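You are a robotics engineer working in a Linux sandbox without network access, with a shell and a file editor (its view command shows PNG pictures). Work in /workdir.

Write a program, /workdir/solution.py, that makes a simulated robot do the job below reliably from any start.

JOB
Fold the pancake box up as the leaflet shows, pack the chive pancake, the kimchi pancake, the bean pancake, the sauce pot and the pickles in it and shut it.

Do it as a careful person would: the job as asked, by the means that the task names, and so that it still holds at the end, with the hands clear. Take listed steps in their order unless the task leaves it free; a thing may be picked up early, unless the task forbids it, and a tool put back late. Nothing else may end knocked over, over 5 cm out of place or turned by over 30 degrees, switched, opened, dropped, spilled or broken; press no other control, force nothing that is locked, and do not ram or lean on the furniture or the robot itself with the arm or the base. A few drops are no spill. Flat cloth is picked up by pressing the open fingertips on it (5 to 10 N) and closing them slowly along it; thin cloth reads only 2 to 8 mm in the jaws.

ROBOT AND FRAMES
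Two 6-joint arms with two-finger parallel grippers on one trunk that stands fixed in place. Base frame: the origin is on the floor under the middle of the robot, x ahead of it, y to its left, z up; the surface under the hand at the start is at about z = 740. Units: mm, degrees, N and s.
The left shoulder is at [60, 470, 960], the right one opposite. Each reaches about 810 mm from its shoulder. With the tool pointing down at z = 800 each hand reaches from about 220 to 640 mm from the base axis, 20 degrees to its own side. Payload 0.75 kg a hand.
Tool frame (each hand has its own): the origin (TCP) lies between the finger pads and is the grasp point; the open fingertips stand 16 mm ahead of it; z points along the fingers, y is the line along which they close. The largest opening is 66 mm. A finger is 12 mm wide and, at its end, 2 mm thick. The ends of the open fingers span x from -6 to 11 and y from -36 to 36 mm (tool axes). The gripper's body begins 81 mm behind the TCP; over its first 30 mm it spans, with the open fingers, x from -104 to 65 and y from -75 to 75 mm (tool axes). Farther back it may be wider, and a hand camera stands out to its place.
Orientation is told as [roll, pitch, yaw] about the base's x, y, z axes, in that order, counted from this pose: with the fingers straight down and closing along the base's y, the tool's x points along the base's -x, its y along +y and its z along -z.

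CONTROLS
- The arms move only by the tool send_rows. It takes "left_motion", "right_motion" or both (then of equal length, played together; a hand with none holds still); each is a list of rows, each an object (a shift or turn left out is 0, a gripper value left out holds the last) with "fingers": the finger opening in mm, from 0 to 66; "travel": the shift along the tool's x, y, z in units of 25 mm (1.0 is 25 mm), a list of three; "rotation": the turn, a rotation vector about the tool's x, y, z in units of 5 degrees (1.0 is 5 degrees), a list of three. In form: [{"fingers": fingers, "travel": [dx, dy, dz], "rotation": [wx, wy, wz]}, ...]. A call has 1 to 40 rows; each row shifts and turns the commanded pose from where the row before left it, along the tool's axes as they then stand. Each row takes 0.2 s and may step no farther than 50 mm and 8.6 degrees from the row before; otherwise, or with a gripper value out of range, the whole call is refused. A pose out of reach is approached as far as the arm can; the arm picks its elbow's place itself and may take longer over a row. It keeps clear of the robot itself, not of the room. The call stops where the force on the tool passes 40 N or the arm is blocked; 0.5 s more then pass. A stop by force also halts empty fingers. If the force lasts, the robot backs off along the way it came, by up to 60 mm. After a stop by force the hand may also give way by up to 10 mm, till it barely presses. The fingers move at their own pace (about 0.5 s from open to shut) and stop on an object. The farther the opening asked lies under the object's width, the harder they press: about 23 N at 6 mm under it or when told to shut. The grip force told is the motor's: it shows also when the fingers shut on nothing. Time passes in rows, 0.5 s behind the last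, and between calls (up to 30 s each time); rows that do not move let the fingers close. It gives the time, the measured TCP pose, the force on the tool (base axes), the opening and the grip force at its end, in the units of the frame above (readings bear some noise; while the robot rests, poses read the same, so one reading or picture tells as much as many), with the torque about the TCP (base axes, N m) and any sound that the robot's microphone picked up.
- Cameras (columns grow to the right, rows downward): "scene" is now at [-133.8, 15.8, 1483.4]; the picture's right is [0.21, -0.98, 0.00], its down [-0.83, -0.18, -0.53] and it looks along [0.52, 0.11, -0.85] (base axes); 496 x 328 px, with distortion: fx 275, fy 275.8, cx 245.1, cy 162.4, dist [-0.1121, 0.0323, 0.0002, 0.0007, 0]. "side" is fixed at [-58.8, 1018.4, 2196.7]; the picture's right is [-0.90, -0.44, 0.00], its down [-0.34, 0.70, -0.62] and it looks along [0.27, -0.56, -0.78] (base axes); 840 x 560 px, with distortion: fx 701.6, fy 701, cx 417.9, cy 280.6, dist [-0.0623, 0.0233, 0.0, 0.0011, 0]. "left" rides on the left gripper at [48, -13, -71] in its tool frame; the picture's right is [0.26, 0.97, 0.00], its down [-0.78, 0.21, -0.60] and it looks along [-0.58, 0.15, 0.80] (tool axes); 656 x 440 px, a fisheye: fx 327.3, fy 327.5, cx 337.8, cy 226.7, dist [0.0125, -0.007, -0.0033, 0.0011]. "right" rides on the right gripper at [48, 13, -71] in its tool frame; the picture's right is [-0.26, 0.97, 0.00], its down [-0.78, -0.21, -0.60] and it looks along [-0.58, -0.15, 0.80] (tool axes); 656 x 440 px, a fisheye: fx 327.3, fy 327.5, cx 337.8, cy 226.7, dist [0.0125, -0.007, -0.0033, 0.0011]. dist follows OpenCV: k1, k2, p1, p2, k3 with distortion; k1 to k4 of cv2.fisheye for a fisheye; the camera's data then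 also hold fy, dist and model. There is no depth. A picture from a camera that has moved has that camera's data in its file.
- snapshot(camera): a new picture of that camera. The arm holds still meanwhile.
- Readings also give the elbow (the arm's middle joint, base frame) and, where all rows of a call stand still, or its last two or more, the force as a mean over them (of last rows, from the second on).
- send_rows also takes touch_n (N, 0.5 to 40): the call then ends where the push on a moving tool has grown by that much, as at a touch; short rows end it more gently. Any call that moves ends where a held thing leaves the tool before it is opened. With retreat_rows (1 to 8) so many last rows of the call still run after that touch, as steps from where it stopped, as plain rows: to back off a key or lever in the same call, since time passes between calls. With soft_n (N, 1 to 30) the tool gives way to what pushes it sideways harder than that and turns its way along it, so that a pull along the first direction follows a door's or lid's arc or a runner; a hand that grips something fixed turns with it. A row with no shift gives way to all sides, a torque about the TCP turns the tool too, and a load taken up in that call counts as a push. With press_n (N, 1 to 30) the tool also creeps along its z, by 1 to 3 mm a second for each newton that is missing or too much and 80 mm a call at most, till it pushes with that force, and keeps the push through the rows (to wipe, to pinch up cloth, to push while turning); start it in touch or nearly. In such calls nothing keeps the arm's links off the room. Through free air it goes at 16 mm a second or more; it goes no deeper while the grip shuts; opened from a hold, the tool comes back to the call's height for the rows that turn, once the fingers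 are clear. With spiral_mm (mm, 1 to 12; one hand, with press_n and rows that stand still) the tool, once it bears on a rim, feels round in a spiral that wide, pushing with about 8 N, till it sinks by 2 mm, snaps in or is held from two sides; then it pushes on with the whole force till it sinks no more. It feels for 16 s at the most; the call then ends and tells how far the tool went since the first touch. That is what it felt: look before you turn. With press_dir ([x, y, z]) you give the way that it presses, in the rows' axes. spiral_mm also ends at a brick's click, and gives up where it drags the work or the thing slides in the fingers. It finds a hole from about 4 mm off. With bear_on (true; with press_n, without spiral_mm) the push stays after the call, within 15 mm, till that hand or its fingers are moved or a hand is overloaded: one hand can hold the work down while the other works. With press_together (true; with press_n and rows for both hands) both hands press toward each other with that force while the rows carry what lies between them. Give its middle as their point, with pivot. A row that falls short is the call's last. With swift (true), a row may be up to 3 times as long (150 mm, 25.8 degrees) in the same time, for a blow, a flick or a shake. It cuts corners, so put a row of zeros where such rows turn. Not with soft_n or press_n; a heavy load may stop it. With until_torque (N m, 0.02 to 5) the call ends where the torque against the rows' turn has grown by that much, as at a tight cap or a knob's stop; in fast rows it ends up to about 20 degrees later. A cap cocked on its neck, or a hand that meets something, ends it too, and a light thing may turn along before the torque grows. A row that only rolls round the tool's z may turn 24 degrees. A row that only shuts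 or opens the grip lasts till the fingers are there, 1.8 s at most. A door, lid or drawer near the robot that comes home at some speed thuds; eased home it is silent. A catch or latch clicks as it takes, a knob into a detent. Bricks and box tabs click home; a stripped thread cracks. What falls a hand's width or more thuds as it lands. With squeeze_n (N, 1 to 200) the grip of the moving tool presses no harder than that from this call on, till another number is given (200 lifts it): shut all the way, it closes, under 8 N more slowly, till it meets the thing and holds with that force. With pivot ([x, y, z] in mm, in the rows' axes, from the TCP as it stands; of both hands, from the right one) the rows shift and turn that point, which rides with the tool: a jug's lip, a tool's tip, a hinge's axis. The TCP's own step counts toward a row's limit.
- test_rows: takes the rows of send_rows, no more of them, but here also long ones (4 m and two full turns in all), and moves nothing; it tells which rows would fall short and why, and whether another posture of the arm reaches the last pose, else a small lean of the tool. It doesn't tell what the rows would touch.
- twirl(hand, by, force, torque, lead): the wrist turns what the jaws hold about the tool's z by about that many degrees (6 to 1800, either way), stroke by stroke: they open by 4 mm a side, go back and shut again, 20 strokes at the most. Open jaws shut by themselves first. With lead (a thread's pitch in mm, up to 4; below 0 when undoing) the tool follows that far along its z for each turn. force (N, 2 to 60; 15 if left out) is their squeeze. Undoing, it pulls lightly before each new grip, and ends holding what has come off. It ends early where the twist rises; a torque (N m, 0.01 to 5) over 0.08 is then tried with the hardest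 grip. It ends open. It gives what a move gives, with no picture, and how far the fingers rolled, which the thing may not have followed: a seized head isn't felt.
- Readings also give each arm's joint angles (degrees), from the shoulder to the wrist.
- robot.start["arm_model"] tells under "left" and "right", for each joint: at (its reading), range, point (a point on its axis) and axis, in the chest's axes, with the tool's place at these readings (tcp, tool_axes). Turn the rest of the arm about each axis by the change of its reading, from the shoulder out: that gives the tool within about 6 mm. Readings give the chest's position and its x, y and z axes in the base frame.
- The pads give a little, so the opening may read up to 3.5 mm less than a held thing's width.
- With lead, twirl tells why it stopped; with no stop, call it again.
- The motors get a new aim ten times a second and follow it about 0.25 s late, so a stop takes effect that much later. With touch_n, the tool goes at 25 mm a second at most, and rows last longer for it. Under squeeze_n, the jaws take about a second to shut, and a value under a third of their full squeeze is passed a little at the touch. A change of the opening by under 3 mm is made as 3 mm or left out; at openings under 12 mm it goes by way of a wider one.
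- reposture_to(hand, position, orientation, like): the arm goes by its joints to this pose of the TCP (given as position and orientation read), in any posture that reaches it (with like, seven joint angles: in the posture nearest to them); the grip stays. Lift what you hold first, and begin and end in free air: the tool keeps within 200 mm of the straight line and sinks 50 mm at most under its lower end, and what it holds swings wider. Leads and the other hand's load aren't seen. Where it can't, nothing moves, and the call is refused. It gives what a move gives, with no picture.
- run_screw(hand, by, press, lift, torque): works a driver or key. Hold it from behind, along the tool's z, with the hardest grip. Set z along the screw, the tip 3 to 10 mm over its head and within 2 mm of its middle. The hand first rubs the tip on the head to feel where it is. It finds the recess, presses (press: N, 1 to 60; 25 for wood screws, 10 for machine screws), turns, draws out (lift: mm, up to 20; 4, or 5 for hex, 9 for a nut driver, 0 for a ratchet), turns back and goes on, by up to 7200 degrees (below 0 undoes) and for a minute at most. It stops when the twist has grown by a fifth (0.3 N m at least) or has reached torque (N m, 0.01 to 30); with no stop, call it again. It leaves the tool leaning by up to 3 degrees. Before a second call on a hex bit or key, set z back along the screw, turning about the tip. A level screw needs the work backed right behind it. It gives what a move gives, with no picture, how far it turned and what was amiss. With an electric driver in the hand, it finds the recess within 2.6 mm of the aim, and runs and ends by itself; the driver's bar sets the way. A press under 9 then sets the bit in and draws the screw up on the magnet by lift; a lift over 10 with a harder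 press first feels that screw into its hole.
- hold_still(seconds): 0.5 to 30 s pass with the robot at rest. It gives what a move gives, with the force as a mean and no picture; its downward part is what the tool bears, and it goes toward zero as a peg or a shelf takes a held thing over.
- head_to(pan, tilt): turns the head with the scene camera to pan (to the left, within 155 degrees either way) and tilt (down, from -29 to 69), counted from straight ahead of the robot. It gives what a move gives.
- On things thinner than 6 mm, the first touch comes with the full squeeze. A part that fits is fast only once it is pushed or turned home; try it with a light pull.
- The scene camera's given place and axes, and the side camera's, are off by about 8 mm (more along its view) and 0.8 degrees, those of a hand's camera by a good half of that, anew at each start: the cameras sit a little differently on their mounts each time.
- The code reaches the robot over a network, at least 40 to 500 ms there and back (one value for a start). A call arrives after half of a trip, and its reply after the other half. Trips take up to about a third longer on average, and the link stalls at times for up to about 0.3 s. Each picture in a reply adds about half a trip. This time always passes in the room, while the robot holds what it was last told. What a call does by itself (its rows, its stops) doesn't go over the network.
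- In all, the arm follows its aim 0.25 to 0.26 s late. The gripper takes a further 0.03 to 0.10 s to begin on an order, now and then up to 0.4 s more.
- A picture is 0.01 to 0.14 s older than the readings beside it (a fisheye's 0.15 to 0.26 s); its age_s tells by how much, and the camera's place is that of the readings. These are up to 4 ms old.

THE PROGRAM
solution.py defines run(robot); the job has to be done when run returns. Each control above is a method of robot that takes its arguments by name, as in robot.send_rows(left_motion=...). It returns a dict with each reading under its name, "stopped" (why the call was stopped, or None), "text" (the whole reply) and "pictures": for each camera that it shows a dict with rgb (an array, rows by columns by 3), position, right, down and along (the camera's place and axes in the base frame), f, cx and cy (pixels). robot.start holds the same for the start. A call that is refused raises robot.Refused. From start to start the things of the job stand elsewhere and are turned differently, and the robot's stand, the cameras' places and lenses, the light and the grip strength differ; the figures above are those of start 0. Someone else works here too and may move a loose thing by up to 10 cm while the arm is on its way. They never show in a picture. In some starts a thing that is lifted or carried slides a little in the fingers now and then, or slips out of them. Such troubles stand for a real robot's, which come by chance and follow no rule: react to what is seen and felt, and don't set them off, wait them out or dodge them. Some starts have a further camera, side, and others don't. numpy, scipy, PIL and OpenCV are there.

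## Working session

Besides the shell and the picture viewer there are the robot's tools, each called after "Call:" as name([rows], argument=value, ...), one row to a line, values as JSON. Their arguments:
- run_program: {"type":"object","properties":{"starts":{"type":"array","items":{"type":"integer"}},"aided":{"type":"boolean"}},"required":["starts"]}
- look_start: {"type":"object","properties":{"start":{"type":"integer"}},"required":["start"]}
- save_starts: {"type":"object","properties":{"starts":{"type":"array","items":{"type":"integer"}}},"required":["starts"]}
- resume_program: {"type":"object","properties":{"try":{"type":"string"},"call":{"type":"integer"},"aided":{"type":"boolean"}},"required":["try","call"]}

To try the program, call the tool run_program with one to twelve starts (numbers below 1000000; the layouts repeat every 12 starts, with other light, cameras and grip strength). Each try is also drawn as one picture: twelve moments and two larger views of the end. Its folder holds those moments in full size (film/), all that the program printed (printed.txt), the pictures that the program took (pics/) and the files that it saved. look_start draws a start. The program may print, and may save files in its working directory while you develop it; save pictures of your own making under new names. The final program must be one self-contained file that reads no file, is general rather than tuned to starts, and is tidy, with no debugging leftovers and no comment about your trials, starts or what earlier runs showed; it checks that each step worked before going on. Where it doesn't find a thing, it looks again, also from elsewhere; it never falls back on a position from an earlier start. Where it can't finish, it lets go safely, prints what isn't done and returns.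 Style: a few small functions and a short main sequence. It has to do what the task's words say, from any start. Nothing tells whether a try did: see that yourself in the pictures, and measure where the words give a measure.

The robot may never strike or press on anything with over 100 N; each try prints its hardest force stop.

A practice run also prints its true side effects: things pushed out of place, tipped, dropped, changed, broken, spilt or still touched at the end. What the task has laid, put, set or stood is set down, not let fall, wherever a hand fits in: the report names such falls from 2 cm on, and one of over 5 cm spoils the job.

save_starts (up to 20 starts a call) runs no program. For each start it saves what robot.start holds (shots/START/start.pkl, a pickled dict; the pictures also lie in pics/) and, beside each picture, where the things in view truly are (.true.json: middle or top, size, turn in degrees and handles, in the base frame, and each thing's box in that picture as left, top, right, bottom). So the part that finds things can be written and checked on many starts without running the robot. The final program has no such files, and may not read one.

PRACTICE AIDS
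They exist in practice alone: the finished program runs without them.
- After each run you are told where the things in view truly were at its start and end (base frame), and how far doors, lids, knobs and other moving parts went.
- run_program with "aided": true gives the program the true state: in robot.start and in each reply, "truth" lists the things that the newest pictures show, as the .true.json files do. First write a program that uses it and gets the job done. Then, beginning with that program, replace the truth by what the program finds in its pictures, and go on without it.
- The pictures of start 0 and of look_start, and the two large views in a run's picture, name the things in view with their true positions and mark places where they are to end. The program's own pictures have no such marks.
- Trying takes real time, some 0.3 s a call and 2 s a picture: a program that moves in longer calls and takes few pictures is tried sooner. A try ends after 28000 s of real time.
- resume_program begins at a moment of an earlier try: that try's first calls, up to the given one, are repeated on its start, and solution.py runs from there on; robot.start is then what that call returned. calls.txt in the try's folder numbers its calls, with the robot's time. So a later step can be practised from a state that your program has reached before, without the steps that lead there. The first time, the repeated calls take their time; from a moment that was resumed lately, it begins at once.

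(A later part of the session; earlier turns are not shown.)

Call:
run_program(starts=[168,169,170,171,172,173,174,175,176,177,178,179], aided=true)

```text
start 168: the program ran to its end; ended at 1652 s after 650 calls; force stops 0; side effects: none; picture: runs/069_start168/film.png
truly, at the start (base frame, mm): pancake box middle [394.0, 90.0, 741.0], turned 166.0 degrees; chive pancake middle [299.0, 345.0, 748.0], turned -34.0 degrees; pancake box inside top [394.0, 88.0, 743.0], turned 166.0 degrees; kimchi pancake middle [505.0, 437.0, 748.0], turned 110.0 degrees; bean pancake middle [571.0, 309.0, 748.0], turned 143.0 degrees; sauce pot middle [379.0, -353.0, 752.0], turned -25.0 degrees; pickles middle [524.0, -291.0, 752.0], turned -49.0 degrees; pancake box back wall middle [365.0, -28.0, 741.0], turned to -0.0 degrees (shut 90.0, open 0.0); pancake box lid middle [337.0, -140.0, 741.0], turned to 0.0 degrees (shut 90.0, open 0.0); pancake box right back ear middle [243.0, 3.0, 741.0], turned to 0.0 degrees (shut 90.0, open 0.0); pancake box left back ear middle [487.0, -58.0, 741.0], turned to 0.0 degrees (shut 90.0, open 0.0); pancake box right lid wing middle [224.0, -115.0, 741.0], turned to 0.0 degrees (shut 90.0, open 0.0); pancake box right front ear middle [302.0, 239.0, 741.0], turned to -0.0 degrees (shut 90.0, open 0.0); pancake box front wall middle [424.0, 207.0, 741.0], turned to -0.0 degrees (shut 90.0, open 0.0); pancake box wall top middle [430.0, 233.0, 741.0], turned to -0.0 degrees (shut 90.0, open 0.0); pancake box left lid wing middle [448.0, -171.0, 741.0], turned to 0.0 degrees (shut 90.0, open 0.0)
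truly, at the end (base frame, mm): pancake box middle [397.0, -5.0, 741.0], turned -179.0 degrees; chive pancake middle [443.0, 25.0, 751.0], turned -90.0 degrees; pancake box inside top [397.0, -6.0, 743.0], turned -179.0 degrees; kimchi pancake middle [353.0, 25.0, 751.0], turned 90.0 degrees; bean pancake middle [396.0, -58.0, 751.0], turned 78.0 degrees; sauce pot middle [455.0, -55.0, 755.0], turned 5.0 degrees; pickles middle [341.0, -56.0, 755.0], turned 60.0 degrees
truly, parts that move: pancake box back wall turns from 90 (shut) to 0 (open) degrees: -0 at the start, -0 to 90.5 on the way, 87.4 at the end; pancake box lid turns from 90 (shut) to 0 (open) degrees: 0 at the start, 0 to 93.4 on the way, 93.4 at the end; pancake box right back ear turns from 90 (shut) to 0 (open) degrees: 0 at the start, -61.6 to 162.4 on the way, 89.4 at the end; pancake box left back ear turns from 90 (shut) to 0 (open) degrees: 0 at the start, -64.8 to 172 on the way, 89.4 at the end; pancake box right lid wing turns from 90 (shut) to 0 (open) degrees: 0 at the start, 0 to 157.6 on the way, 90.4 at the end; pancake box right front ear turns from 90 (shut) to 0 (open) degrees: -0 at the start, -61.6 to 141.2 on the way, 89.6 at the end; pancake box front wall turns from 90 (shut) to 0 (open) degrees: -0 at the start, -0 to 90 on the way, 89.4 at the end; pancake box wall top turns from 90 (shut) to 0 (open) degrees: -0 at the start, -0 to 98 on the way, 90.3 at the end

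start 169: the program ran to its end; ended at 351 s after 154 calls; force stops 0; side effects: none; picture: runs/069_start169/film.png
truly, at the start (base frame, mm): pancake box middle [412.0, 68.0, 741.0], turned 172.0 degrees; chive pancake middle [338.0, 377.0, 748.0], turned -147.0 degrees; pancake box inside top [412.0, 67.0, 743.0], turned 172.0 degrees; kimchi pancake middle [484.0, 424.0, 748.0], turned 104.0 degrees; bean pancake middle [608.0, 409.0, 748.0], turned -103.0 degrees; sauce pot middle [339.0, -385.0, 752.0], turned 118.0 degrees; pickles middle [462.0, -364.0, 752.0], turned -18.0 degrees; pancake box wall top middle [433.0, 215.0, 741.0], turned to -0.0 degrees (shut 90.0, open 0.0); pancake box inner wall middle [437.0, 242.0, 741.0], turned to 0.0 degrees (shut 90.0, open 0.0); pancake box front wall middle [429.0, 188.0, 741.0], turned to -0.0 degrees (shut 90.0, open 0.0); pancake box right front ear middle [305.0, 208.0, 741.0], turned to -0.0 degrees (shut 90.0, open 0.0); pancake box right side middle [287.0, 87.0, 741.0], turned to 0.0 degrees (shut 90.0, open 0.0); pancake box left front ear middle [554.0, 171.0, 741.0], turned to -0.0 degrees (shut 90.0, open 0.0); pancake box right back ear middle [270.0, -32.0, 741.0], turned to 0.0 degrees (shut 90.0, open 0.0); pancake box right lid wing middle [262.0, -152.0, 741.0], turned to 0.0 degrees (shut 90.0, open 0.0); pancake box back wall middle [394.0, -51.0, 741.0], turned to -0.0 degrees (shut 90.0, open 0.0)
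truly, at the end (base frame, mm): pancake box middle [478.0, 12.0, 742.0], turned -180.0 degrees; chive pancake middle [338.0, 377.0, 748.0], turned -147.0 degrees; pancake box inside top [479.0, 10.0, 743.0], turned -180.0 degrees; kimchi pancake middle [484.0, 424.0, 748.0], turned 104.0 degrees; bean pancake middle [608.0, 409.0, 748.0], turned -103.0 degrees; sauce pot middle [293.0, -410.0, 752.0], turned 116.0 degrees; pickles middle [486.0, -421.0, 752.0], turned -18.0 degrees; pancake box right side middle [353.0, 11.0, 742.0], turned to 0.1 degrees (shut 90.0, open 0.0); pancake box front wall middle [478.0, 132.0, 742.0], turned to 0.0 degrees (shut 90.0, open 0.0); pancake box right front ear middle [352.0, 133.0, 742.0], turned to 0.0 degrees (shut 90.0, open 0.0); pancake box wall top middle [477.0, 160.0, 742.0], turned to -0.0 degrees (shut 90.0, open 0.0); pancake box inner wall middle [477.0, 187.0, 742.0], turned to -0.0 degrees (shut 90.0, open 0.0); pancake box back wall middle [479.0, -109.0, 741.0], turned to -0.0 degrees (shut 90.0, open 0.0); pancake box left side middle [604.0, 13.0, 742.0], turned to 0.0 degrees (shut 90.0, open 0.0); pancake box right back ear middle [354.0, -110.0, 742.0], turned to 0.1 degrees (shut 90.0, open 0.0); pancake box left front ear middle [603.0, 135.0, 742.0], turned to 0.1 degrees (shut 90.0, open 0.0)
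truly, parts that move: pancake box wall top turns from 90 (shut) to 0 (open) degrees: -0 at the start, -0 to -0 on the way, -0 at the end; pancake box inner wall turns from 90 (shut) to 0 (open) degrees: 0 at the start, 0 to 0 on the way, -0 at the end; pancake box front wall turns from 90 (shut) to 0 (open) degrees: -0 at the start, -0 to -0 on the way, 0 at the end; pancake box right front ear turns from 90 (shut) to 0 (open) degrees: -0 at the start, -0 to -0 on the way, 0 at the end; pancake box right side turns from 90 (shut) to 0 (open) degrees: 0 at the start, 0 to 0.9 on the way, 0.1 at the end; pancake box left front ear turns from 90 (shut) to 0 (open) degrees: -0 at the start, -0 to 0.1 on the way, 0.1 at the end; pancake box right back ear turns from 90 (shut) to 0 (open) degrees: 0 at the start, 0 to 0.1 on the way, 0.1 at the end; pancake box right lid wing turns from 90 (shut) to 0 (open) degrees: 0 at the start, 0 to 0.1 on the way, 0.1 at the end
nside TROUBLE the box's near side does not stay folded

start 170: the program ran to its end; ended at 1464 s after 595 calls; force stops 0; side effects: none; picture: runs/069_start170/film.png
truly, at the start (base frame, mm): pancake box middle [401.0, 91.0, 741.0], turned 151.0 degrees; chive pancake middle [344.0, 363.0, 748.0], turned 100.0 degrees; pancake box inside top [400.0, 89.0, 743.0], turned 151.0 degrees; kimchi pancake middle [463.0, 398.0, 748.0], turned 125.0 degrees; bean pancake middle [577.0, 325.0, 748.0], turned 36.0 degrees; sauce pot middle [457.0, -280.0, 752.0], turned -26.0 degrees; pickles middle [509.0, -423.0, 752.0], turned -104.0 degrees; pancake box back wall middle [342.0, -15.0, 741.0], turned to -0.0 degrees (shut 90.0, open 0.0); pancake box lid middle [286.0, -116.0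, 741.0], turned to 0.0 degrees (shut 90.0, open 0.0); pancake box left back ear middle [452.0, -75.0, 741.0], turned to 0.0 degrees (shut 90.0, open 0.0); pancake box left lid wing middle [386.0, -175.0, 741.0], turned to 0.0 degrees (shut 90.0, open 0.0); pancake box right lid wing middle [183.0, -62.0, 741.0], turned to 0.0 degrees (shut 90.0, open 0.0); pancake box right back ear middle [233.0, 47.0, 741.0], turned to 0.0 degrees (shut 90.0, open 0.0); pancake box lid flap middle [232.0, -212.0, 741.0], turned to 0.0 degrees (shut 90.0, open 0.0); pancake box left side middle [511.0, 30.0, 741.0], turned to 0.0 degrees (shut 90.0, open 0.0); pancake box right side middle [291.0, 152.0, 741.0], turned to 0.0 degrees (shut 90.0, open 0.0)
truly, at the end (base frame, mm): pancake box middle [395.0, -2.0, 741.0], turned -180.0 degrees; chive pancake middle [441.0, 28.0, 751.0], turned 90.0 degrees; pancake box inside top [395.0, -4.0, 743.0], turned -180.0 degrees; kimchi pancake middle [350.0, 27.0, 751.0], turned 90.0 degrees; bean pancake middle [394.0, -55.0, 751.0], turned -34.0 degrees; sauce pot middle [456.0, -54.0, 755.0], turned -7.0 degrees; pickles middle [335.0, -51.0, 755.0], turned 16.0 degrees
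truly, parts that move: pancake box back wall turns from 90 (shut) to 0 (open) degrees: -0 at the start, -0 to 90.5 on the way, 87.4 at the end; pancake box lid turns from 90 (shut) to 0 (open) degrees: 0 at the start, 0 to 92.9 on the way, 92.9 at the end; pancake box left back ear turns from 90 (shut) to 0 (open) degrees: 0 at the start, -68 to 172 on the way, 89.5 at the end; pancake box left lid wing turns from 90 (shut) to 0 (open) degrees: 0 at the start, 0 to 163.8 on the way, 96.1 at the end; pancake box right lid wing turns from 90 (shut) to 0 (open) degrees: 0 at the start, -0.3 to 164.2 on the way, 95.9 at the end; pancake box right back ear turns from 90 (shut) to 0 (open) degrees: 0 at the start, -55.8 to 158.8 on the way, 89.4 at the end; pancake box lid flap turns from 90 (shut) to 0 (open) degrees: 0 at the start, -4.3 to 113.7 on the way, 86.7 at the end; pancake box left side turns from 90 (shut) to 0 (open) degrees: 0 at the start, 0 to 158.7 on the way, 90.9 at the end

start 171: the program ran to its end; ended at 309 s after 144 calls; force stops 0; side effects: none; picture: runs/069_start171/film.png
truly, at the start (base frame, mm): pancake box middle [418.0, 6.0, 741.0], turned 163.0 degrees; chive pancake middle [301.0, 305.0, 748.0], turned 146.0 degrees; pancake box inside top [418.0, 5.0, 743.0], turned 163.0 degrees; kimchi pancake middle [561.0, 275.0, 748.0], turned -29.0 degrees; bean pancake middle [443.0, 357.0, 748.0], turned -170.0 degrees; sauce pot middle [567.0, -487.0, 752.0], turned -56.0 degrees; pickles middle [318.0, -473.0, 752.0], turned 46.0 degrees; pancake box lid middle [349.0, -219.0, 741.0], turned to 0.0 degrees (shut 90.0, open 0.0); pancake box back wall middle [383.0, -109.0, 741.0], turned to -0.0 degrees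 (shut 90.0, open 0.0); pancake box left lid wing middle [458.0, -257.0, 741.0], turned to 0.0 degrees (shut 90.0, open 0.0); pancake box right lid wing middle [237.0, -188.0, 741.0], turned to 0.0 degrees (shut 90.0, open 0.0); pancake box lid flap middle [316.0, -325.0, 741.0], turned to 0.0 degrees (shut 90.0, open 0.0); pancake box left back ear middle [503.0, -146.0, 741.0], turned to 0.0 degrees (shut 90.0, open 0.0); pancake box right back ear middle [263.0, -71.0, 741.0], turned to 0.0 degrees (shut 90.0, open 0.0); pancake box right front ear middle [335.0, 160.0, 741.0], turned to -0.0 degrees (shut 90.0, open 0.0); pancake box right side middle [298.0, 44.0, 741.0], turned to 0.0 degrees (shut 90.0, open 0.0)
truly, at the end (base frame, mm): pancake box middle [474.0, 5.0, 742.0], turned -179.0 degrees; chive pancake middle [301.0, 305.0, 748.0], turned 146.0 degrees; pancake box inside top [474.0, 3.0, 743.0], turned -179.0 degrees; kimchi pancake middle [561.0, 275.0, 748.0], turned -29.0 degrees; bean pancake middle [443.0, 357.0, 748.0], turned -170.0 degrees; sauce pot middle [567.0, -487.0, 752.0], turned -56.0 degrees; pickles middle [346.0, -521.0, 752.0], turned 35.0 degrees; pancake box right side middle [348.0, 3.0, 742.0], turned to 0.0 degrees (shut 90.0, open 0.0); pancake box front wall middle [472.0, 125.0, 742.0], turned to 0.0 degrees (shut 90.0, open 0.0); pancake box right front ear middle [347.0, 125.0, 742.0], turned to 0.0 degrees (shut 90.0, open 0.0); pancake box wall top middle [472.0, 153.0, 742.0], turned to -0.0 degrees (shut 90.0, open 0.0); pancake box inner wall middle [472.0, 180.0, 742.0], turned to -0.0 degrees (shut 90.0, open 0.0); pancake box back wall middle [476.0, -116.0, 741.0], turned to -0.0 degrees (shut 90.0, open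 0.0); pancake box left side middle [600.0, 6.0, 742.0], turned to 0.0 degrees (shut 90.0, open 0.0); pancake box right back ear middle [350.0, -117.0, 742.0], turned to 0.1 degrees (shut 90.0, open 0.0); pancake box left front ear middle [598.0, 129.0, 742.0], turned to 0.0 degrees (shut 90.0, open 0.0)
truly, parts that move: pancake box lid turns from 90 (shut) to 0 (open) degrees: 0 at the start, 0 to 0 on the way, 0 at the end; pancake box back wall turns from 90 (shut) to 0 (open) degrees: -0 at the start, -0 to -0 on the way, -0 at the end; pancake box left lid wing turns from 90 (shut) to 0 (open) degrees: 0 at the start, 0 to 0.1 on the way, 0.1 at the end; pancake box right lid wing turns from 90 (shut) to 0 (open) degrees: 0 at the start, 0 to 0.1 on the way, 0.1 at the end; pancake box lid flap turns from 90 (shut) to 0 (open) degrees: 0 at the start, 0 to 0 on the way, 0 at the end; pancake box left back ear turns from 90 (shut) to 0 (open) degrees: 0 at the start, 0 to 0 on the way, 0 at the end; pancake box right back ear turns from 90 (shut) to 0 (open) degrees: 0 at the start, 0 to 0.1 on the way, 0.1 at the end; pancake box right front ear turns from 90 (shut) to 0 (open) degrees: -0 at the start, -0 to -0 on the way, 0 at the end
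nside TROUBLE the box's near side does not stay folded

start 172: the program ran to its end; ended at 1577 s after 633 calls; force stops 0; side effects: none; picture: runs/069_start172/film.png
truly, at the start (base frame, mm): pancake box middle [432.0, 58.0, 741.0], turned 158.0 degrees; chive pancake middle [303.0, 391.0, 748.0], turned -132.0 degrees; pancake box inside top [432.0, 57.0, 743.0], turned 158.0 degrees; kimchi pancake middle [638.0, 428.0, 748.0], turned 130.0 degrees; bean pancake middle [585.0, 309.0, 748.0], turned 130.0 degrees; sauce pot middle [565.0, -389.0, 752.0], turned -25.0 degrees; pickles middle [435.0, -371.0, 752.0], turned -60.0 degrees; pancake box right front ear middle [361.0, 218.0, 741.0], turned to -0.0 degrees (shut 90.0, open 0.0); pancake box back wall middle [388.0, -54.0, 741.0], turned to -0.0 degrees (shut 90.0, open 0.0); pancake box right side middle [316.0, 105.0, 741.0], turned to 0.0 degrees (shut 90.0, open 0.0); pancake box right back ear middle [271.0, -7.0, 741.0], turned to 0.0 degrees (shut 90.0, open 0.0); pancake box front wall middle [477.0, 170.0, 741.0], turned to -0.0 degrees (shut 90.0, open 0.0); pancake box lid middle [345.0, -161.0, 741.0], turned to 0.0 degrees (shut 90.0, open 0.0); pancake box wall top middle [488.0, 196.0, 741.0], turned to -0.0 degrees (shut 90.0, open 0.0); pancake box inner wall middle [498.0, 221.0, 741.0], turned to 0.0 degrees (shut 90.0, open 0.0); pancake box right lid wing middle [236.0, -121.0, 741.0], turned to 0.0 degrees (shut 90.0, open 0.0)
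truly, at the end (base frame, mm): pancake box middle [397.0, 2.0, 741.0], turned -179.0 degrees; chive pancake middle [440.0, 31.0, 751.0], turned 91.0 degrees; pancake box inside top [397.0, 1.0, 743.0], turned -179.0 degrees; kimchi pancake middle [354.0, 33.0, 751.0], turned 92.0 degrees; bean pancake middle [398.0, -50.0, 751.0], turned 61.0 degrees; sauce pot middle [460.0, -45.0, 755.0], turned 15.0 degrees; pickles middle [340.0, -51.0, 755.0], turned 61.0 degrees
truly, parts that move: pancake box right front ear turns from 90 (shut) to 0 (open) degrees: -0 at the start, -71.8 to 147.1 on the way, 89.6 at the end; pancake box back wall turns from 90 (shut) to 0 (open) degrees: -0 at the start, -0 to 90.5 on the way, 87.5 at the end; pancake box right side turns from 90 (shut) to 0 (open) degrees: 0 at the start, 0 to 158.7 on the way, 90.2 at the end; pancake box right back ear turns from 90 (shut) to 0 (open) degrees: 0 at the start, -71.7 to 160.7 on the way, 89.4 at the end; pancake box front wall turns from 90 (shut) to 0 (open) degrees: -0 at the start, -0 to 90.8 on the way, 89.4 at the end; pancake box lid turns from 90 (shut) to 0 (open) degrees: 0 at the start, 0 to 94.6 on the way, 94.5 at the end; pancake box wall top turns from 90 (shut) to 0 (open) degrees: -0 at the start, -0 to 97.8 on the way, 91.2 at the end; pancake box inner wall turns from 90 (shut) to 0 (open) degrees: 0 at the start, 0 to 109.3 on the way, 87.9 at the end

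start 173: the program ran to its end; ended at 1677 s after 652 calls; force stops 2, the hardest at 41 N; side effects: jeon kimchi broken; picture: runs/069_start173/film.png
truly, at the start (base frame, mm): pancake box middle [456.0, 66.0, 741.0], turned 172.0 degrees; chive pancake middle [299.0, 294.0, 748.0], turned -92.0 degrees; pancake box inside top [456.0, 64.0, 743.0], turned 172.0 degrees; kimchi pancake middle [375.0, 423.0, 748.0], turned 53.0 degrees; bean pancake middle [636.0, 299.0, 748.0], turned -131.0 degrees; sauce pot middle [422.0, -376.0, 752.0], turned -51.0 degrees; pickles middle [496.0, -473.0, 752.0], turned -131.0 degrees; pancake box right lid wing middle [306.0, -154.0, 741.0], turned to 0.0 degrees (shut 90.0, open 0.0); pancake box right back ear middle [314.0, -35.0, 741.0], turned to 0.0 degrees (shut 90.0, open 0.0); pancake box lid middle [421.0, -168.0, 741.0], turned to 0.0 degrees (shut 90.0, open 0.0); pancake box right front ear middle [350.0, 205.0, 741.0], turned to -0.0 degrees (shut 90.0, open 0.0); pancake box back wall middle [438.0, -54.0, 741.0], turned to -0.0 degrees (shut 90.0, open 0.0); pancake box front wall middle [474.0, 185.0, 741.0], turned to -0.0 degrees (shut 90.0, open 0.0); pancake box wall top middle [478.0, 212.0, 741.0], turned to -0.0 degrees (shut 90.0, open 0.0); pancake box inner wall middle [482.0, 239.0, 741.0], turned to 0.0 degrees (shut 90.0, open 0.0); pancake box right side middle [332.0, 84.0, 741.0], turned to 0.0 degrees (shut 90.0, open 0.0)
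truly, at the end (base frame, mm): pancake box middle [394.0, -11.0, 741.0], turned 179.0 degrees; chive pancake middle [440.0, 17.0, 751.0], turned -92.0 degrees; pancake box inside top [394.0, -13.0, 743.0], turned 179.0 degrees; kimchi pancake middle [349.0, 25.0, 749.0], turned -92.0 degrees; bean pancake middle [393.0, -57.0, 751.0], turned 157.0 degrees; sauce pot middle [453.0, -63.0, 755.0], turned -12.0 degrees; pickles middle [336.0, -65.0, 755.0], turned -2.0 degrees
truly, parts that move: pancake box right lid wing turns from 90 (shut) to 0 (open) degrees: 0 at the start, 0 to 163.6 on the way, 95.6 at the end; pancake box right back ear turns from 90 (shut) to 0 (open) degrees: 0 at the start, -68.3 to 167.2 on the way, 89.4 at the end; pancake box lid turns from 90 (shut) to 0 (open) degrees: 0 at the start, 0 to 91.7 on the way, 90.8 at the end; pancake box right front ear turns from 90 (shut) to 0 (open) degrees: -0 at the start, -68.4 to 142 on the way, 89.6 at the end; pancake box back wall turns from 90 (shut) to 0 (open) degrees: -0 at the start, -0 to 90.5 on the way, 87.2 at the end; pancake box front wall turns from 90 (shut) to 0 (open) degrees: -0 at the start, -0 to 90 on the way, 89.4 at the end; pancake box wall top turns from 90 (shut) to 0 (open) degrees: -0 at the start, -0 to 98 on the way, 90.7 at the end; pancake box inner wall turns from 90 (shut) to 0 (open) degrees: 0 at the start, 0 to 109.4 on the way, 88.5 at the end

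start 174: the program ran to its end; ended at 1513 s after 652 calls; force stops 0; side effects: none; picture: runs/069_start174/film.png
truly, at the start (base frame, mm): pancake box middle [439.0, -37.0, 741.0], turned -179.0 degrees; chive pancake middle [373.0, 353.0, 748.0], turned 89.0 degrees; pancake box inside top [439.0, -39.0, 743.0], turned -179.0 degrees; kimchi pancake middle [587.0, 312.0, 748.0], turned -93.0 degrees; bean pancake middle [402.0, 227.0, 748.0], turned 66.0 degrees; sauce pot middle [362.0, -502.0, 752.0], turned -61.0 degrees; pickles middle [431.0, -602.0, 752.0], turned -143.0 degrees; pancake box right front ear middle [311.0, 83.0, 741.0], turned to -0.0 degrees (shut 90.0, open 0.0); pancake box inner wall middle [436.0, 138.0, 741.0], turned to 0.0 degrees (shut 90.0, open 0.0); pancake box wall top middle [437.0, 111.0, 741.0], turned to -0.0 degrees (shut 90.0, open 0.0); pancake box front wall middle [437.0, 84.0, 741.0], turned to -0.0 degrees (shut 90.0, open 0.0); pancake box right side middle [313.0, -39.0, 741.0], turned to 0.0 degrees (shut 90.0, open 0.0); pancake box lid middle [442.0, -273.0, 741.0], turned to 0.0 degrees (shut 90.0, open 0.0); pancake box right lid wing middle [326.0, -278.0, 741.0], turned to 0.0 degrees (shut 90.0, open 0.0); pancake box back wall middle [440.0, -158.0, 741.0], turned to -0.0 degrees (shut 90.0, open 0.0); pancake box right back ear middle [315.0, -159.0, 741.0], turned to 0.0 degrees (shut 90.0, open 0.0)
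truly, at the end (base frame, mm): pancake box middle [393.0, 0.0, 741.0], turned 180.0 degrees; chive pancake middle [436.0, 31.0, 751.0], turned 89.0 degrees; pancake box inside top [393.0, -1.0, 743.0], turned 180.0 degrees; kimchi pancake middle [349.0, 27.0, 751.0], turned -90.0 degrees; bean pancake middle [389.0, -48.0, 751.0], turned 6.0 degrees; sauce pot middle [451.0, -49.0, 755.0], turned -3.0 degrees; pickles middle [337.0, -48.0, 755.0], turned 7.0 degrees
truly, parts that move: pancake box right front ear turns from 90 (shut) to 0 (open) degrees: -0 at the start, -63.1 to 141.9 on the way, 89.6 at the end; pancake box inner wall turns from 90 (shut) to 0 (open) degrees: 0 at the start, 0 to 109.4 on the way, 88.4 at the end; pancake box wall top turns from 90 (shut) to 0 (open) degrees: -0 at the start, -0 to 97.9 on the way, 90.7 at the end; pancake box front wall turns from 90 (shut) to 0 (open) degrees: -0 at the start, -0 to 90.4 on the way, 89.4 at the end; pancake box right side turns from 90 (shut) to 0 (open) degrees: 0 at the start, 0 to 156 on the way, 90.9 at the end; pancake box lid turns from 90 (shut) to 0 (open) degrees: 0 at the start, 0 to 93.4 on the way, 93.4 at the end; pancake box right lid wing turns from 90 (shut) to 0 (open) degrees: 0 at the start, 0 to 164.5 on the way, 94 at the end; pancake box back wall turns from 90 (shut) to 0 (open) degrees: -0 at the start, -0 to 90.7 on the way, 87.4 at the end

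start 175: the program ran to its end; ended at 1630 s after 675 calls; force stops 0; side effects: none; picture: runs/069_start175/film.png
truly, at the start (base frame, mm): pancake box middle [477.0, -37.0, 741.0], turned 20.0 degrees; chive pancake middle [349.0, 374.0, 748.0], turned -29.0 degrees; pancake box inside top [476.0, -35.0, 743.0], turned 20.0 degrees; kimchi pancake middle [580.0, 500.0, 748.0], turned -153.0 degrees; bean pancake middle [636.0, 223.0, 748.0], turned -170.0 degrees; sauce pot middle [712.0, -292.0, 752.0], turned 151.0 degrees; pickles middle [528.0, -303.0, 752.0], turned 162.0 degrees; pancake box left front ear middle [401.0, -195.0, 741.0], turned to -0.0 degrees (shut 90.0, open 0.0); pancake box left side middle [359.0, -80.0, 741.0], turned to 0.0 degrees (shut 90.0, open 0.0); pancake box front wall middle [519.0, -150.0, 741.0], turned to -0.0 degrees (shut 90.0, open 0.0); pancake box wall top middle [528.0, -176.0, 741.0], turned to -0.0 degrees (shut 90.0, open 0.0); pancake box lid flap middle [356.0, 289.0, 741.0], turned to 0.0 degrees (shut 90.0, open 0.0); pancake box right lid wing middle [502.0, 228.0, 741.0], turned to 0.0 degrees (shut 90.0, open 0.0); pancake box lid middle [395.0, 185.0, 741.0], turned to 0.0 degrees (shut 90.0, open 0.0); pancake box inner wall middle [537.0, -201.0, 741.0], turned to 0.0 degrees (shut 90.0, open 0.0); pancake box left back ear middle [317.0, 33.0, 741.0], turned to 0.0 degrees (shut 90.0, open 0.0)
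truly, at the end (base frame, mm): pancake box middle [393.0, -4.0, 741.0], turned 1.0 degrees; chive pancake middle [440.0, 28.0, 751.0], turned -88.0 degrees; pancake box inside top [393.0, -2.0, 743.0], turned 1.0 degrees; kimchi pancake middle [349.0, 28.0, 751.0], turned 91.0 degrees; bean pancake middle [396.0, -50.0, 751.0], turned 122.0 degrees; sauce pot middle [454.0, -53.0, 755.0], turned 180.0 degrees; pickles middle [338.0, -57.0, 755.0], turned -87.0 degrees
truly, parts that move: pancake box left front ear turns from 90 (shut) to 0 (open) degrees: -0 at the start, -68.2 to 145 on the way, 89.6 at the end; pancake box left side turns from 90 (shut) to 0 (open) degrees: 0 at the start, 0 to 157.6 on the way, 90.2 at the end; pancake box front wall turns from 90 (shut) to 0 (open) degrees: -0 at the start, -0 to 90.6 on the way, 89.4 at the end; pancake box wall top turns from 90 (shut) to 0 (open) degrees: -0 at the start, -0 to 98 on the way, 91.1 at the end; pancake box lid flap turns from 90 (shut) to 0 (open) degrees: 0 at the start, -3.8 to 114.1 on the way, 86.7 at the end; pancake box right lid wing turns from 90 (shut) to 0 (open) degrees: 0 at the start, -0.1 to 164.6 on the way, 87.9 at the end; pancake box lid turns from 90 (shut) to 0 (open) degrees: 0 at the start, 0 to 92.9 on the way, 92.9 at the end; pancake box inner wall turns from 90 (shut) to 0 (open) degrees: 0 at the start, 0 to 109.3 on the way, 88 at the end

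start 176: the program ran to its end; ended at 1428 s after 601 calls; force stops 0; side effects: none; picture: runs/069_start176/film.png
truly, at the start (base frame, mm): pancake box middle [432.0, 35.0, 741.0], turned 169.0 degrees; chive pancake middle [371.0, 399.0, 748.0], turned 118.0 degrees; pancake box inside top [432.0, 33.0, 743.0], turned 169.0 degrees; kimchi pancake middle [689.0, 287.0, 748.0], turned 85.0 degrees; bean pancake middle [307.0, 266.0, 748.0], turned 117.0 degrees; sauce pot middle [382.0, -555.0, 752.0], turned 65.0 degrees; pickles middle [558.0, -542.0, 752.0], turned -23.0 degrees; pancake box right back ear middle [286.0, -59.0, 741.0], turned to 0.0 degrees (shut 90.0, open 0.0); pancake box right lid wing middle [274.0, -178.0, 741.0], turned to 0.0 degrees (shut 90.0, open 0.0); pancake box back wall middle [410.0, -83.0, 741.0], turned to -0.0 degrees (shut 90.0, open 0.0); pancake box right side middle [309.0, 59.0, 741.0], turned to 0.0 degrees (shut 90.0, open 0.0); pancake box lid middle [388.0, -197.0, 741.0], turned to 0.0 degrees (shut 90.0, open 0.0); pancake box right front ear middle [332.0, 179.0, 741.0], turned to -0.0 degrees (shut 90.0, open 0.0); pancake box front wall middle [455.0, 154.0, 741.0], turned to -0.0 degrees (shut 90.0, open 0.0); pancake box wall top middle [460.0, 181.0, 741.0], turned to -0.0 degrees (shut 90.0, open 0.0); pancake box inner wall middle [465.0, 207.0, 741.0], turned to 0.0 degrees (shut 90.0, open 0.0)
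truly, at the end (base frame, mm): pancake box middle [390.0, -4.0, 741.0], turned 180.0 degrees; chive pancake middle [434.0, 31.0, 750.0], turned 90.0 degrees; pancake box inside top [390.0, -5.0, 743.0], turned 180.0 degrees; kimchi pancake middle [347.0, 27.0, 751.0], turned 90.0 degrees; bean pancake middle [391.0, -51.0, 751.0], turned -12.0 degrees; sauce pot middle [448.0, -56.0, 755.0], turned 125.0 degrees; pickles middle [332.0, -53.0, 755.0], turned 116.0 degrees
truly, parts that move: pancake box right back ear turns from 90 (shut) to 0 (open) degrees: 0 at the start, -70.4 to 164.8 on the way, 89.4 at the end; pancake box right lid wing turns from 90 (shut) to 0 (open) degrees: 0 at the start, 0 to 162.4 on the way, 92.1 at the end; pancake box back wall turns from 90 (shut) to 0 (open) degrees: -0 at the start, -0 to 90.5 on the way, 87.2 at the end; pancake box right side turns from 90 (shut) to 0 (open) degrees: 0 at the start, 0 to 158.3 on the way, 90.7 at the end; pancake box lid turns from 90 (shut) to 0 (open) degrees: 0 at the start, 0 to 91.4 on the way, 90.4 at the end; pancake box right front ear turns from 90 (shut) to 0 (open) degrees: -0 at the start, -70.4 to 143 on the way, 89.6 at the end; pancake box front wall turns from 90 (shut) to 0 (open) degrees: -0 at the start, -0 to 90 on the way, 89.4 at the end; pancake box wall top turns from 90 (shut) to 0 (open) degrees: -0 at the start, -0 to 97.8 on the way, 91.3 at the end

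start 177: the program ran to its end; ended at 1444 s after 609 calls; force stops 0; side effects: none; picture: runs/069_start177/film.png
truly, at the start (base frame, mm): pancake box middle [436.0, -33.0, 741.0], turned -178.0 degrees; chive pancake middle [446.0, 453.0, 748.0], turned 38.0 degrees; pancake box inside top [436.0, -35.0, 743.0], turned -178.0 degrees; kimchi pancake middle [381.0, 316.0, 748.0], turned -70.0 degrees; bean pancake middle [661.0, 312.0, 748.0], turned -113.0 degrees; sauce pot middle [382.0, -463.0, 752.0], turned 18.0 degrees; pickles middle [627.0, -411.0, 752.0], turned -41.0 degrees; pancake box right back ear middle [314.0, -157.0, 741.0], turned to 0.0 degrees (shut 90.0, open 0.0); pancake box right side middle [311.0, -36.0, 741.0], turned to 0.0 degrees (shut 90.0, open 0.0); pancake box inner wall middle [432.0, 142.0, 741.0], turned to 0.0 degrees (shut 90.0, open 0.0); pancake box back wall middle [440.0, -154.0, 741.0], turned to -0.0 degrees (shut 90.0, open 0.0); pancake box wall top middle [432.0, 115.0, 741.0], turned to -0.0 degrees (shut 90.0, open 0.0); pancake box right lid wing middle [327.0, -276.0, 741.0], turned to 0.0 degrees (shut 90.0, open 0.0); pancake box front wall middle [433.0, 88.0, 741.0], turned to -0.0 degrees (shut 90.0, open 0.0); pancake box lid middle [443.0, -269.0, 741.0], turned to 0.0 degrees (shut 90.0, open 0.0); pancake box right front ear middle [308.0, 86.0, 741.0], turned to -0.0 degrees (shut 90.0, open 0.0)
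truly, at the end (base frame, mm): pancake box middle [396.0, -10.0, 741.0], turned -179.0 degrees; chive pancake middle [441.0, 21.0, 751.0], turned -89.0 degrees; pancake box inside top [396.0, -12.0, 743.0], turned -179.0 degrees; kimchi pancake middle [351.0, 21.0, 751.0], turned -89.0 degrees; sauce pot middle [455.0, -59.0, 755.0], turned 68.0 degrees; pickles middle [337.0, -54.0, 755.0], turned 77.0 degrees
truly, parts that move: pancake box right back ear turns from 90 (shut) to 0 (open) degrees: 0 at the start, -65 to 158.7 on the way, 89.5 at the end; pancake box right side turns from 90 (shut) to 0 (open) degrees: 0 at the start, 0 to 156.8 on the way, 91.3 at the end; pancake box inner wall turns from 90 (shut) to 0 (open) degrees: 0 at the start, 0 to 108.9 on the way, 88.3 at the end; pancake box back wall turns from 90 (shut) to 0 (open) degrees: -0 at the start, -0 to 90.5 on the way, 87.4 at the end; pancake box wall top turns from 90 (shut) to 0 (open) degrees: -0 at the start, -0 to 97.8 on the way, 90.9 at the end; pancake box right lid wing turns from 90 (shut) to 0 (open) degrees: 0 at the start, 0 to 163.9 on the way, 95.2 at the end; pancake box front wall turns from 90 (shut) to 0 (open) degrees: -0 at the start, -0 to 90.7 on the way, 89.4 at the end; pancake box lid turns from 90 (shut) to 0 (open) degrees: 0 at the start, 0 to 93 on the way, 93 at the end

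start 178: the program ran to its end; ended at 1813 s after 735 calls; force stops 2, the hardest at 40 N; side effects: none; picture: runs/069_start178/film.png
truly, at the start (base frame, mm): pancake box middle [453.0, -8.0, 741.0], turned 16.0 degrees; chive pancake middle [312.0, 405.0, 748.0], turned -102.0 degrees; pancake box inside top [452.0, -6.0, 743.0], turned 16.0 degrees; kimchi pancake middle [444.0, 514.0, 748.0], turned 45.0 degrees; bean pancake middle [661.0, 292.0, 748.0], turned -160.0 degrees; sauce pot middle [323.0, -331.0, 752.0], turned 71.0 degrees; pickles middle [537.0, -418.0, 752.0], turned 75.0 degrees; pancake box lid middle [389.0, 220.0, 741.0], turned to 0.0 degrees (shut 90.0, open 0.0); pancake box left lid wing middle [276.0, 191.0, 741.0], turned to 0.0 degrees (shut 90.0, open 0.0); pancake box left side middle [332.0, -42.0, 741.0], turned to 0.0 degrees (shut 90.0, open 0.0); pancake box lid flap middle [359.0, 327.0, 741.0], turned to 0.0 degrees (shut 90.0, open 0.0); pancake box left front ear middle [365.0, -160.0, 741.0], turned to -0.0 degrees (shut 90.0, open 0.0); pancake box back wall middle [420.0, 108.0, 741.0], turned to -0.0 degrees (shut 90.0, open 0.0); pancake box right lid wing middle [499.0, 254.0, 741.0], turned to 0.0 degrees (shut 90.0, open 0.0); pancake box left back ear middle [299.0, 74.0, 741.0], turned to 0.0 degrees (shut 90.0, open 0.0); pancake box front wall middle [485.0, -124.0, 741.0], turned to -0.0 degrees (shut 90.0, open 0.0)
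truly, at the end (base frame, mm): pancake box middle [402.0, 0.0, 741.0], turned 0.0 degrees; chive pancake middle [446.0, 32.0, 751.0], turned -90.0 degrees; pancake box inside top [402.0, 2.0, 743.0], turned 0.0 degrees; kimchi pancake middle [357.0, 32.0, 751.0], turned -90.0 degrees; bean pancake middle [404.0, -53.0, 751.0], turned 131.0 degrees; sauce pot middle [458.0, -49.0, 755.0], turned 89.0 degrees
truly, parts that move: pancake box lid turns from 90 (shut) to 0 (open) degrees: 0 at the start, -0.1 to 92.7 on the way, 92.7 at the end; pancake box left lid wing turns from 90 (shut) to 0 (open) degrees: 0 at the start, -0.2 to 166.9 on the way, 97.6 at the end; pancake box left side turns from 90 (shut) to 0 (open) degrees: 0 at the start, 0 to 157.7 on the way, 90.7 at the end; pancake box lid flap turns from 90 (shut) to 0 (open) degrees: 0 at the start, -4.7 to 114.5 on the way, 86.9 at the end; pancake box left front ear turns from 90 (shut) to 0 (open) degrees: -0 at the start, -68.4 to 142.7 on the way, 89.6 at the end; pancake box back wall turns from 90 (shut) to 0 (open) degrees: -0 at the start, -0 to 90.6 on the way, 87.4 at the end; pancake box right lid wing turns from 90 (shut) to 0 (open) degrees: 0 at the start, 0 to 165.2 on the way, 97.2 at the end; pancake box left back ear turns from 90 (shut) to 0 (open) degrees: 0 at the start, -68.4 to 162.6 on the way, 89.5 at the end

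start 179: the program ran to its end; ended at 1606 s after 646 calls; force stops 0; side effects: none; picture: runs/069_start179/film.png
truly, at the start (base frame, mm): pancake box middle [420.0, 123.0, 741.0], turned 157.0 degrees; chive pancake middle [607.0, 339.0, 748.0], turned -64.0 degrees; pancake box inside top [419.0, 121.0, 743.0], turned 157.0 degrees; kimchi pancake middle [329.0, 409.0, 748.0], turned 156.0 degrees; bean pancake middle [408.0, 524.0, 748.0], turned 130.0 degrees; sauce pot middle [317.0, -290.0, 752.0], turned -12.0 degrees; pickles middle [446.0, -356.0, 752.0], turned -110.0 degrees; pancake box right front ear middle [351.0, 284.0, 741.0], turned to -0.0 degrees (shut 90.0, open 0.0); pancake box inner wall middle [487.0, 284.0, 741.0], turned to 0.0 degrees (shut 90.0, open 0.0); pancake box wall top middle [477.0, 260.0, 741.0], turned to -0.0 degrees (shut 90.0, open 0.0); pancake box front wall middle [466.0, 234.0, 741.0], turned to -0.0 degrees (shut 90.0, open 0.0); pancake box right lid wing middle [221.0, -54.0, 741.0], turned to 0.0 degrees (shut 90.0, open 0.0); pancake box lid middle [329.0, -96.0, 741.0], turned to 0.0 degrees (shut 90.0, open 0.0); pancake box back wall middle [373.0, 11.0, 741.0], turned to -0.0 degrees (shut 90.0, open 0.0); pancake box right back ear middle [258.0, 60.0, 741.0], turned to 0.0 degrees (shut 90.0, open 0.0); pancake box right side middle [304.0, 171.0, 741.0], turned to 0.0 degrees (shut 90.0, open 0.0)
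truly, at the end (base frame, mm): pancake box middle [393.0, 6.0, 741.0], turned -179.0 degrees; chive pancake middle [438.0, 39.0, 751.0], turned -89.0 degrees; pancake box inside top [393.0, 4.0, 743.0], turned -179.0 degrees; kimchi pancake middle [348.0, 36.0, 751.0], turned 91.0 degrees; bean pancake middle [394.0, -46.0, 751.0], turned 31.0 degrees; sauce pot middle [453.0, -44.0, 755.0], turned 9.0 degrees; pickles middle [337.0, -49.0, 755.0], turned 1.0 degrees
truly, parts that move: pancake box right front ear turns from 90 (shut) to 0 (open) degrees: -0 at the start, -69.3 to 141.4 on the way, 89.6 at the end; pancake box inner wall turns from 90 (shut) to 0 (open) degrees: 0 at the start, 0 to 109.5 on the way, 88.1 at the end; pancake box wall top turns from 90 (shut) to 0 (open) degrees: -0 at the start, -0 to 98 on the way, 91 at the end; pancake box front wall turns from 90 (shut) to 0 (open) degrees: -0 at the start, -0 to 90 on the way, 89.4 at the end; pancake box right lid wing turns from 90 (shut) to 0 (open) degrees: 0 at the start, 0 to 164.1 on the way, 96 at the end; pancake box lid turns from 90 (shut) to 0 (open) degrees: 0 at the start, 0 to 93.4 on the way, 93.4 at the end; pancake box back wall turns from 90 (shut) to 0 (open) degrees: -0 at the start, -0 to 90.6 on the way, 87.5 at the end; pancake box right back ear turns from 90 (shut) to 0 (open) degrees: 0 at the start, -69.3 to 163.7 on the way, 89.4 at the end
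```

```bash
cd /workdir/w; for s in $(seq 168 179); do echo -n "$s: "; awk '/== clear/{f=1} /== fside/{f=0} f' ../runs/069_start$s/notes.txt | grep -E " in e| lift e|look.*side=" | head -12 | sed 's/ P [^ ]* F [^ ]*//;s/ g[0-9]*//;s/^[0-9]* //;s/look\[[0-9]*\]//;s/ [a-z]* [a-z]* ear=[-0-9/]*//g;s/ side//g' | tr '\n' '|'; echo; done; for s in 173 178; do grep -B4 -A2 STOP ../runs/069_start$s/notes.txt | cut -c1-140; done
```

```text
168: in e -1,0,1|lift e 37,15,8 box 2,0,0,0| near=2/0|in e -1,1,1|lift e 35,15,7 box 2,0,0,0| near=1/0 box -1,2,0,0|in e -1,2,0 box -1,2,0,0|lift e 5,3,4 box 3,0,-1,0| near=9/13 box 0,2,1,0| near=91/91|in e 2,1,0|lift e -34,-20,-6|
169: in e 0,1,0|lift e 36,14,7 box 3,-1,1,0| near=-2/0|in e 0,1,0|lift e 37,14,9 box 2,-2,0,0| near=20/0 box -3,-1,0,0| near=22/1 box -2,0,1,0| near=38/0 box -2,1,1,0| near=38/0 box -2,0,1,0| near=37/0| near=43/0|
170: in e -1,1,0|lift e 36,16,8 box 4,-1,0,0| near=-0/0|in e 0,2,0|lift e -2,1,-2| near=9/9| near=90/90|in e 1,1,0|lift e -32,-18,-3| far=10/9| far=94/94|
171: in e 0,1,0|lift e 35,15,7 box 2,-2,0,0| near=1/0|in e 0,1,0|lift e 37,16,8 box 1,-2,-1,0| near=1/0|in e 0,2,0|lift e 36,17,7 box 3,-2,0,0| near=1/0|in e -1,0,0|lift e 38,15,9 box 2,-2,-1,0| near=1/0|
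172: in e 0,-1,1|lift e -3,-1,-2| near=4/9|in e 1,1,1|lift e 19,6,6 box 2,-1,-1,0| near=20/30| near=94/93|in e 2,1,1|lift e -33,-21,-2| far=9/9| far=94/94|
173: in e 0,1,1|lift e 38,18,5 box 5,-4,-1,0| near=0/0|in e 0,-1,2|lift e 4,-1,3 box 3,-2,0,0| near=20/14| near=14/14| near=13/14| near=94/93|in e 3,2,1|lift e -32,-18,-1| far=11/10|
174: in e 0,3,-1 box 1,2,0,0|lift e 32,15,8 box 2,1,-1,0| near=3/0 box -1,3,0,0|in e -1,0,-1 box 0,3,0,0|lift e 37,16,8 box 4,0,-1,0| near=4/0 box -1,2,0,0|in e -2,1,-1 box -1,2,0,0|lift e 7,1,9 box 2,0,-1,0| near=19/16 box 0,2,0,0| near=91/92|in e 3,2,0|lift e 3,4,0|
175: in e -1,1,1|lift e 35,15,7 box 2,-1,0,0| near=-1/0|in e -1,-1,1|lift e 35,13,10| near=-1/0|in e -1,0,1|lift e -1,0,2| near=8/12| near=93/92|in e 1,2,0|lift e 2,2,2|
176: in e -1,-1,2|lift e -1,-1,3| near=13/12| near=94/93|in e 2,3,1|lift e -33,-18,-6| far=7/7| far=93/93|
177: in e 0,-1,2|lift e 34,14,7 box 2,-2,0,0| near=-1/0|in e 0,1,2 box 2,-1,0,0|lift e -2,1,-2 box 2,-1,0,0| near=9/8| near=92/91|in e 1,3,1|lift e -33,-19,-2| far=11/9 box 2,-2,1,0| far=93/93 box 2,-2,1,0|
178: in e 0,2,1|lift e 34,16,7 box 4,-4,-1,0| near=1/4|in e 1,-2,1|lift e 11,-2,6| near=20/25| near=25| near=93/92|in e 2,2,1| far=12| far=93 box -24,2,-5,0| near=85/92 far=75 box -6,1,-1,0|
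179: in e -1,1,1|lift e 35,15,8 box 2,-1,-1,0| near=-1/0|in e -1,1,1|lift e 37,17,8 box 3,-2,-1,0| near=-1/0|in e -1,1,1|lift e -1,0,1| near=3/11|in e 2,2,1|lift e 19,7,4| near=11/29|
101 in e 0,-1,2 P 13,0,-2 F -10,-3,1 g66
102 lift e 4,-1,3 P 13,0,1 F -9,-2,0 g66 box 3,-2,0,0
106 look[159] near side=20/14
  WRONG near side
  STOP 112 stopped in row 4 (right hand): the force on the tool passed its limit at 40 N (the reading
122 look[310] near side=14/14
122 place 16 1.2
--
126 drag e -5,0,1 P -6,3,-13 F 9,4,8 g0 box -3,1,0,0
130 look[289] 
130 place 2 0.3
137 look[128] 
  STOP 143 stopped in row 3 (right hand): the force on the tool passed its limit at 41 N (the reading
153 look[305] near side=13/14
153 place 3 0.0
--
411 grip e 0,0,0 P 0,0,0 F 3,-5,0 g2 box -2,-3,0,0
412 twist e -2,-2,1 P 0,0,0 F -5,2,1 g2 box -2,-3,0,0
418 look[97] near back ear=90/94 far back ear=90/96 near wing=67 box -2,-2,0,0
425 touch e -1,1,-2 P 0,0,0 F 2,-1,2 g54 box -2,-2,0,0
  STOP 426 stopped in row 21 (right hand): the held thing left the tool; the commanded pose is now th
427 squeeze e -1,-1,2 P 0,0,0 F -8,2,2 g20 box -2,-2,0,0
433 look[100] near back ear=90/94 far back ear=90/96 near wing=96
124 look[151] near side=1/4
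130 in e 1,-2,1 P 13,0,-2 F -11,1,3 g66
131 lift e 11,-2,6 P 13,0,1 F -3,-8,-2 g66
135 look[159] near side=20/25
  STOP 141 stopped in row 3 (left hand): the force on the tool passed its limit at 40 N (the readings
151 look[306] near side=25
151 place 12 0.8
--
196 look[233] near front ear=-20/-37 near back ear=-22/-37
196 place 3 0.6
203 look[110] near front ear=-20/-37
207 in e 2,2,1 P -13,0,-2 F 12,0,4 g66
  STOP 208 stopped in row 15 (right hand): the force on the tool passed its limit at 40 N (the readin
218 look[236] near front ear=-20/-37 near back ear=-22/-37 far side=12
224 arc e -15,6,-15 P -4,0,-8 F 2,1,6 g30 box -40,-6,-3,0
```

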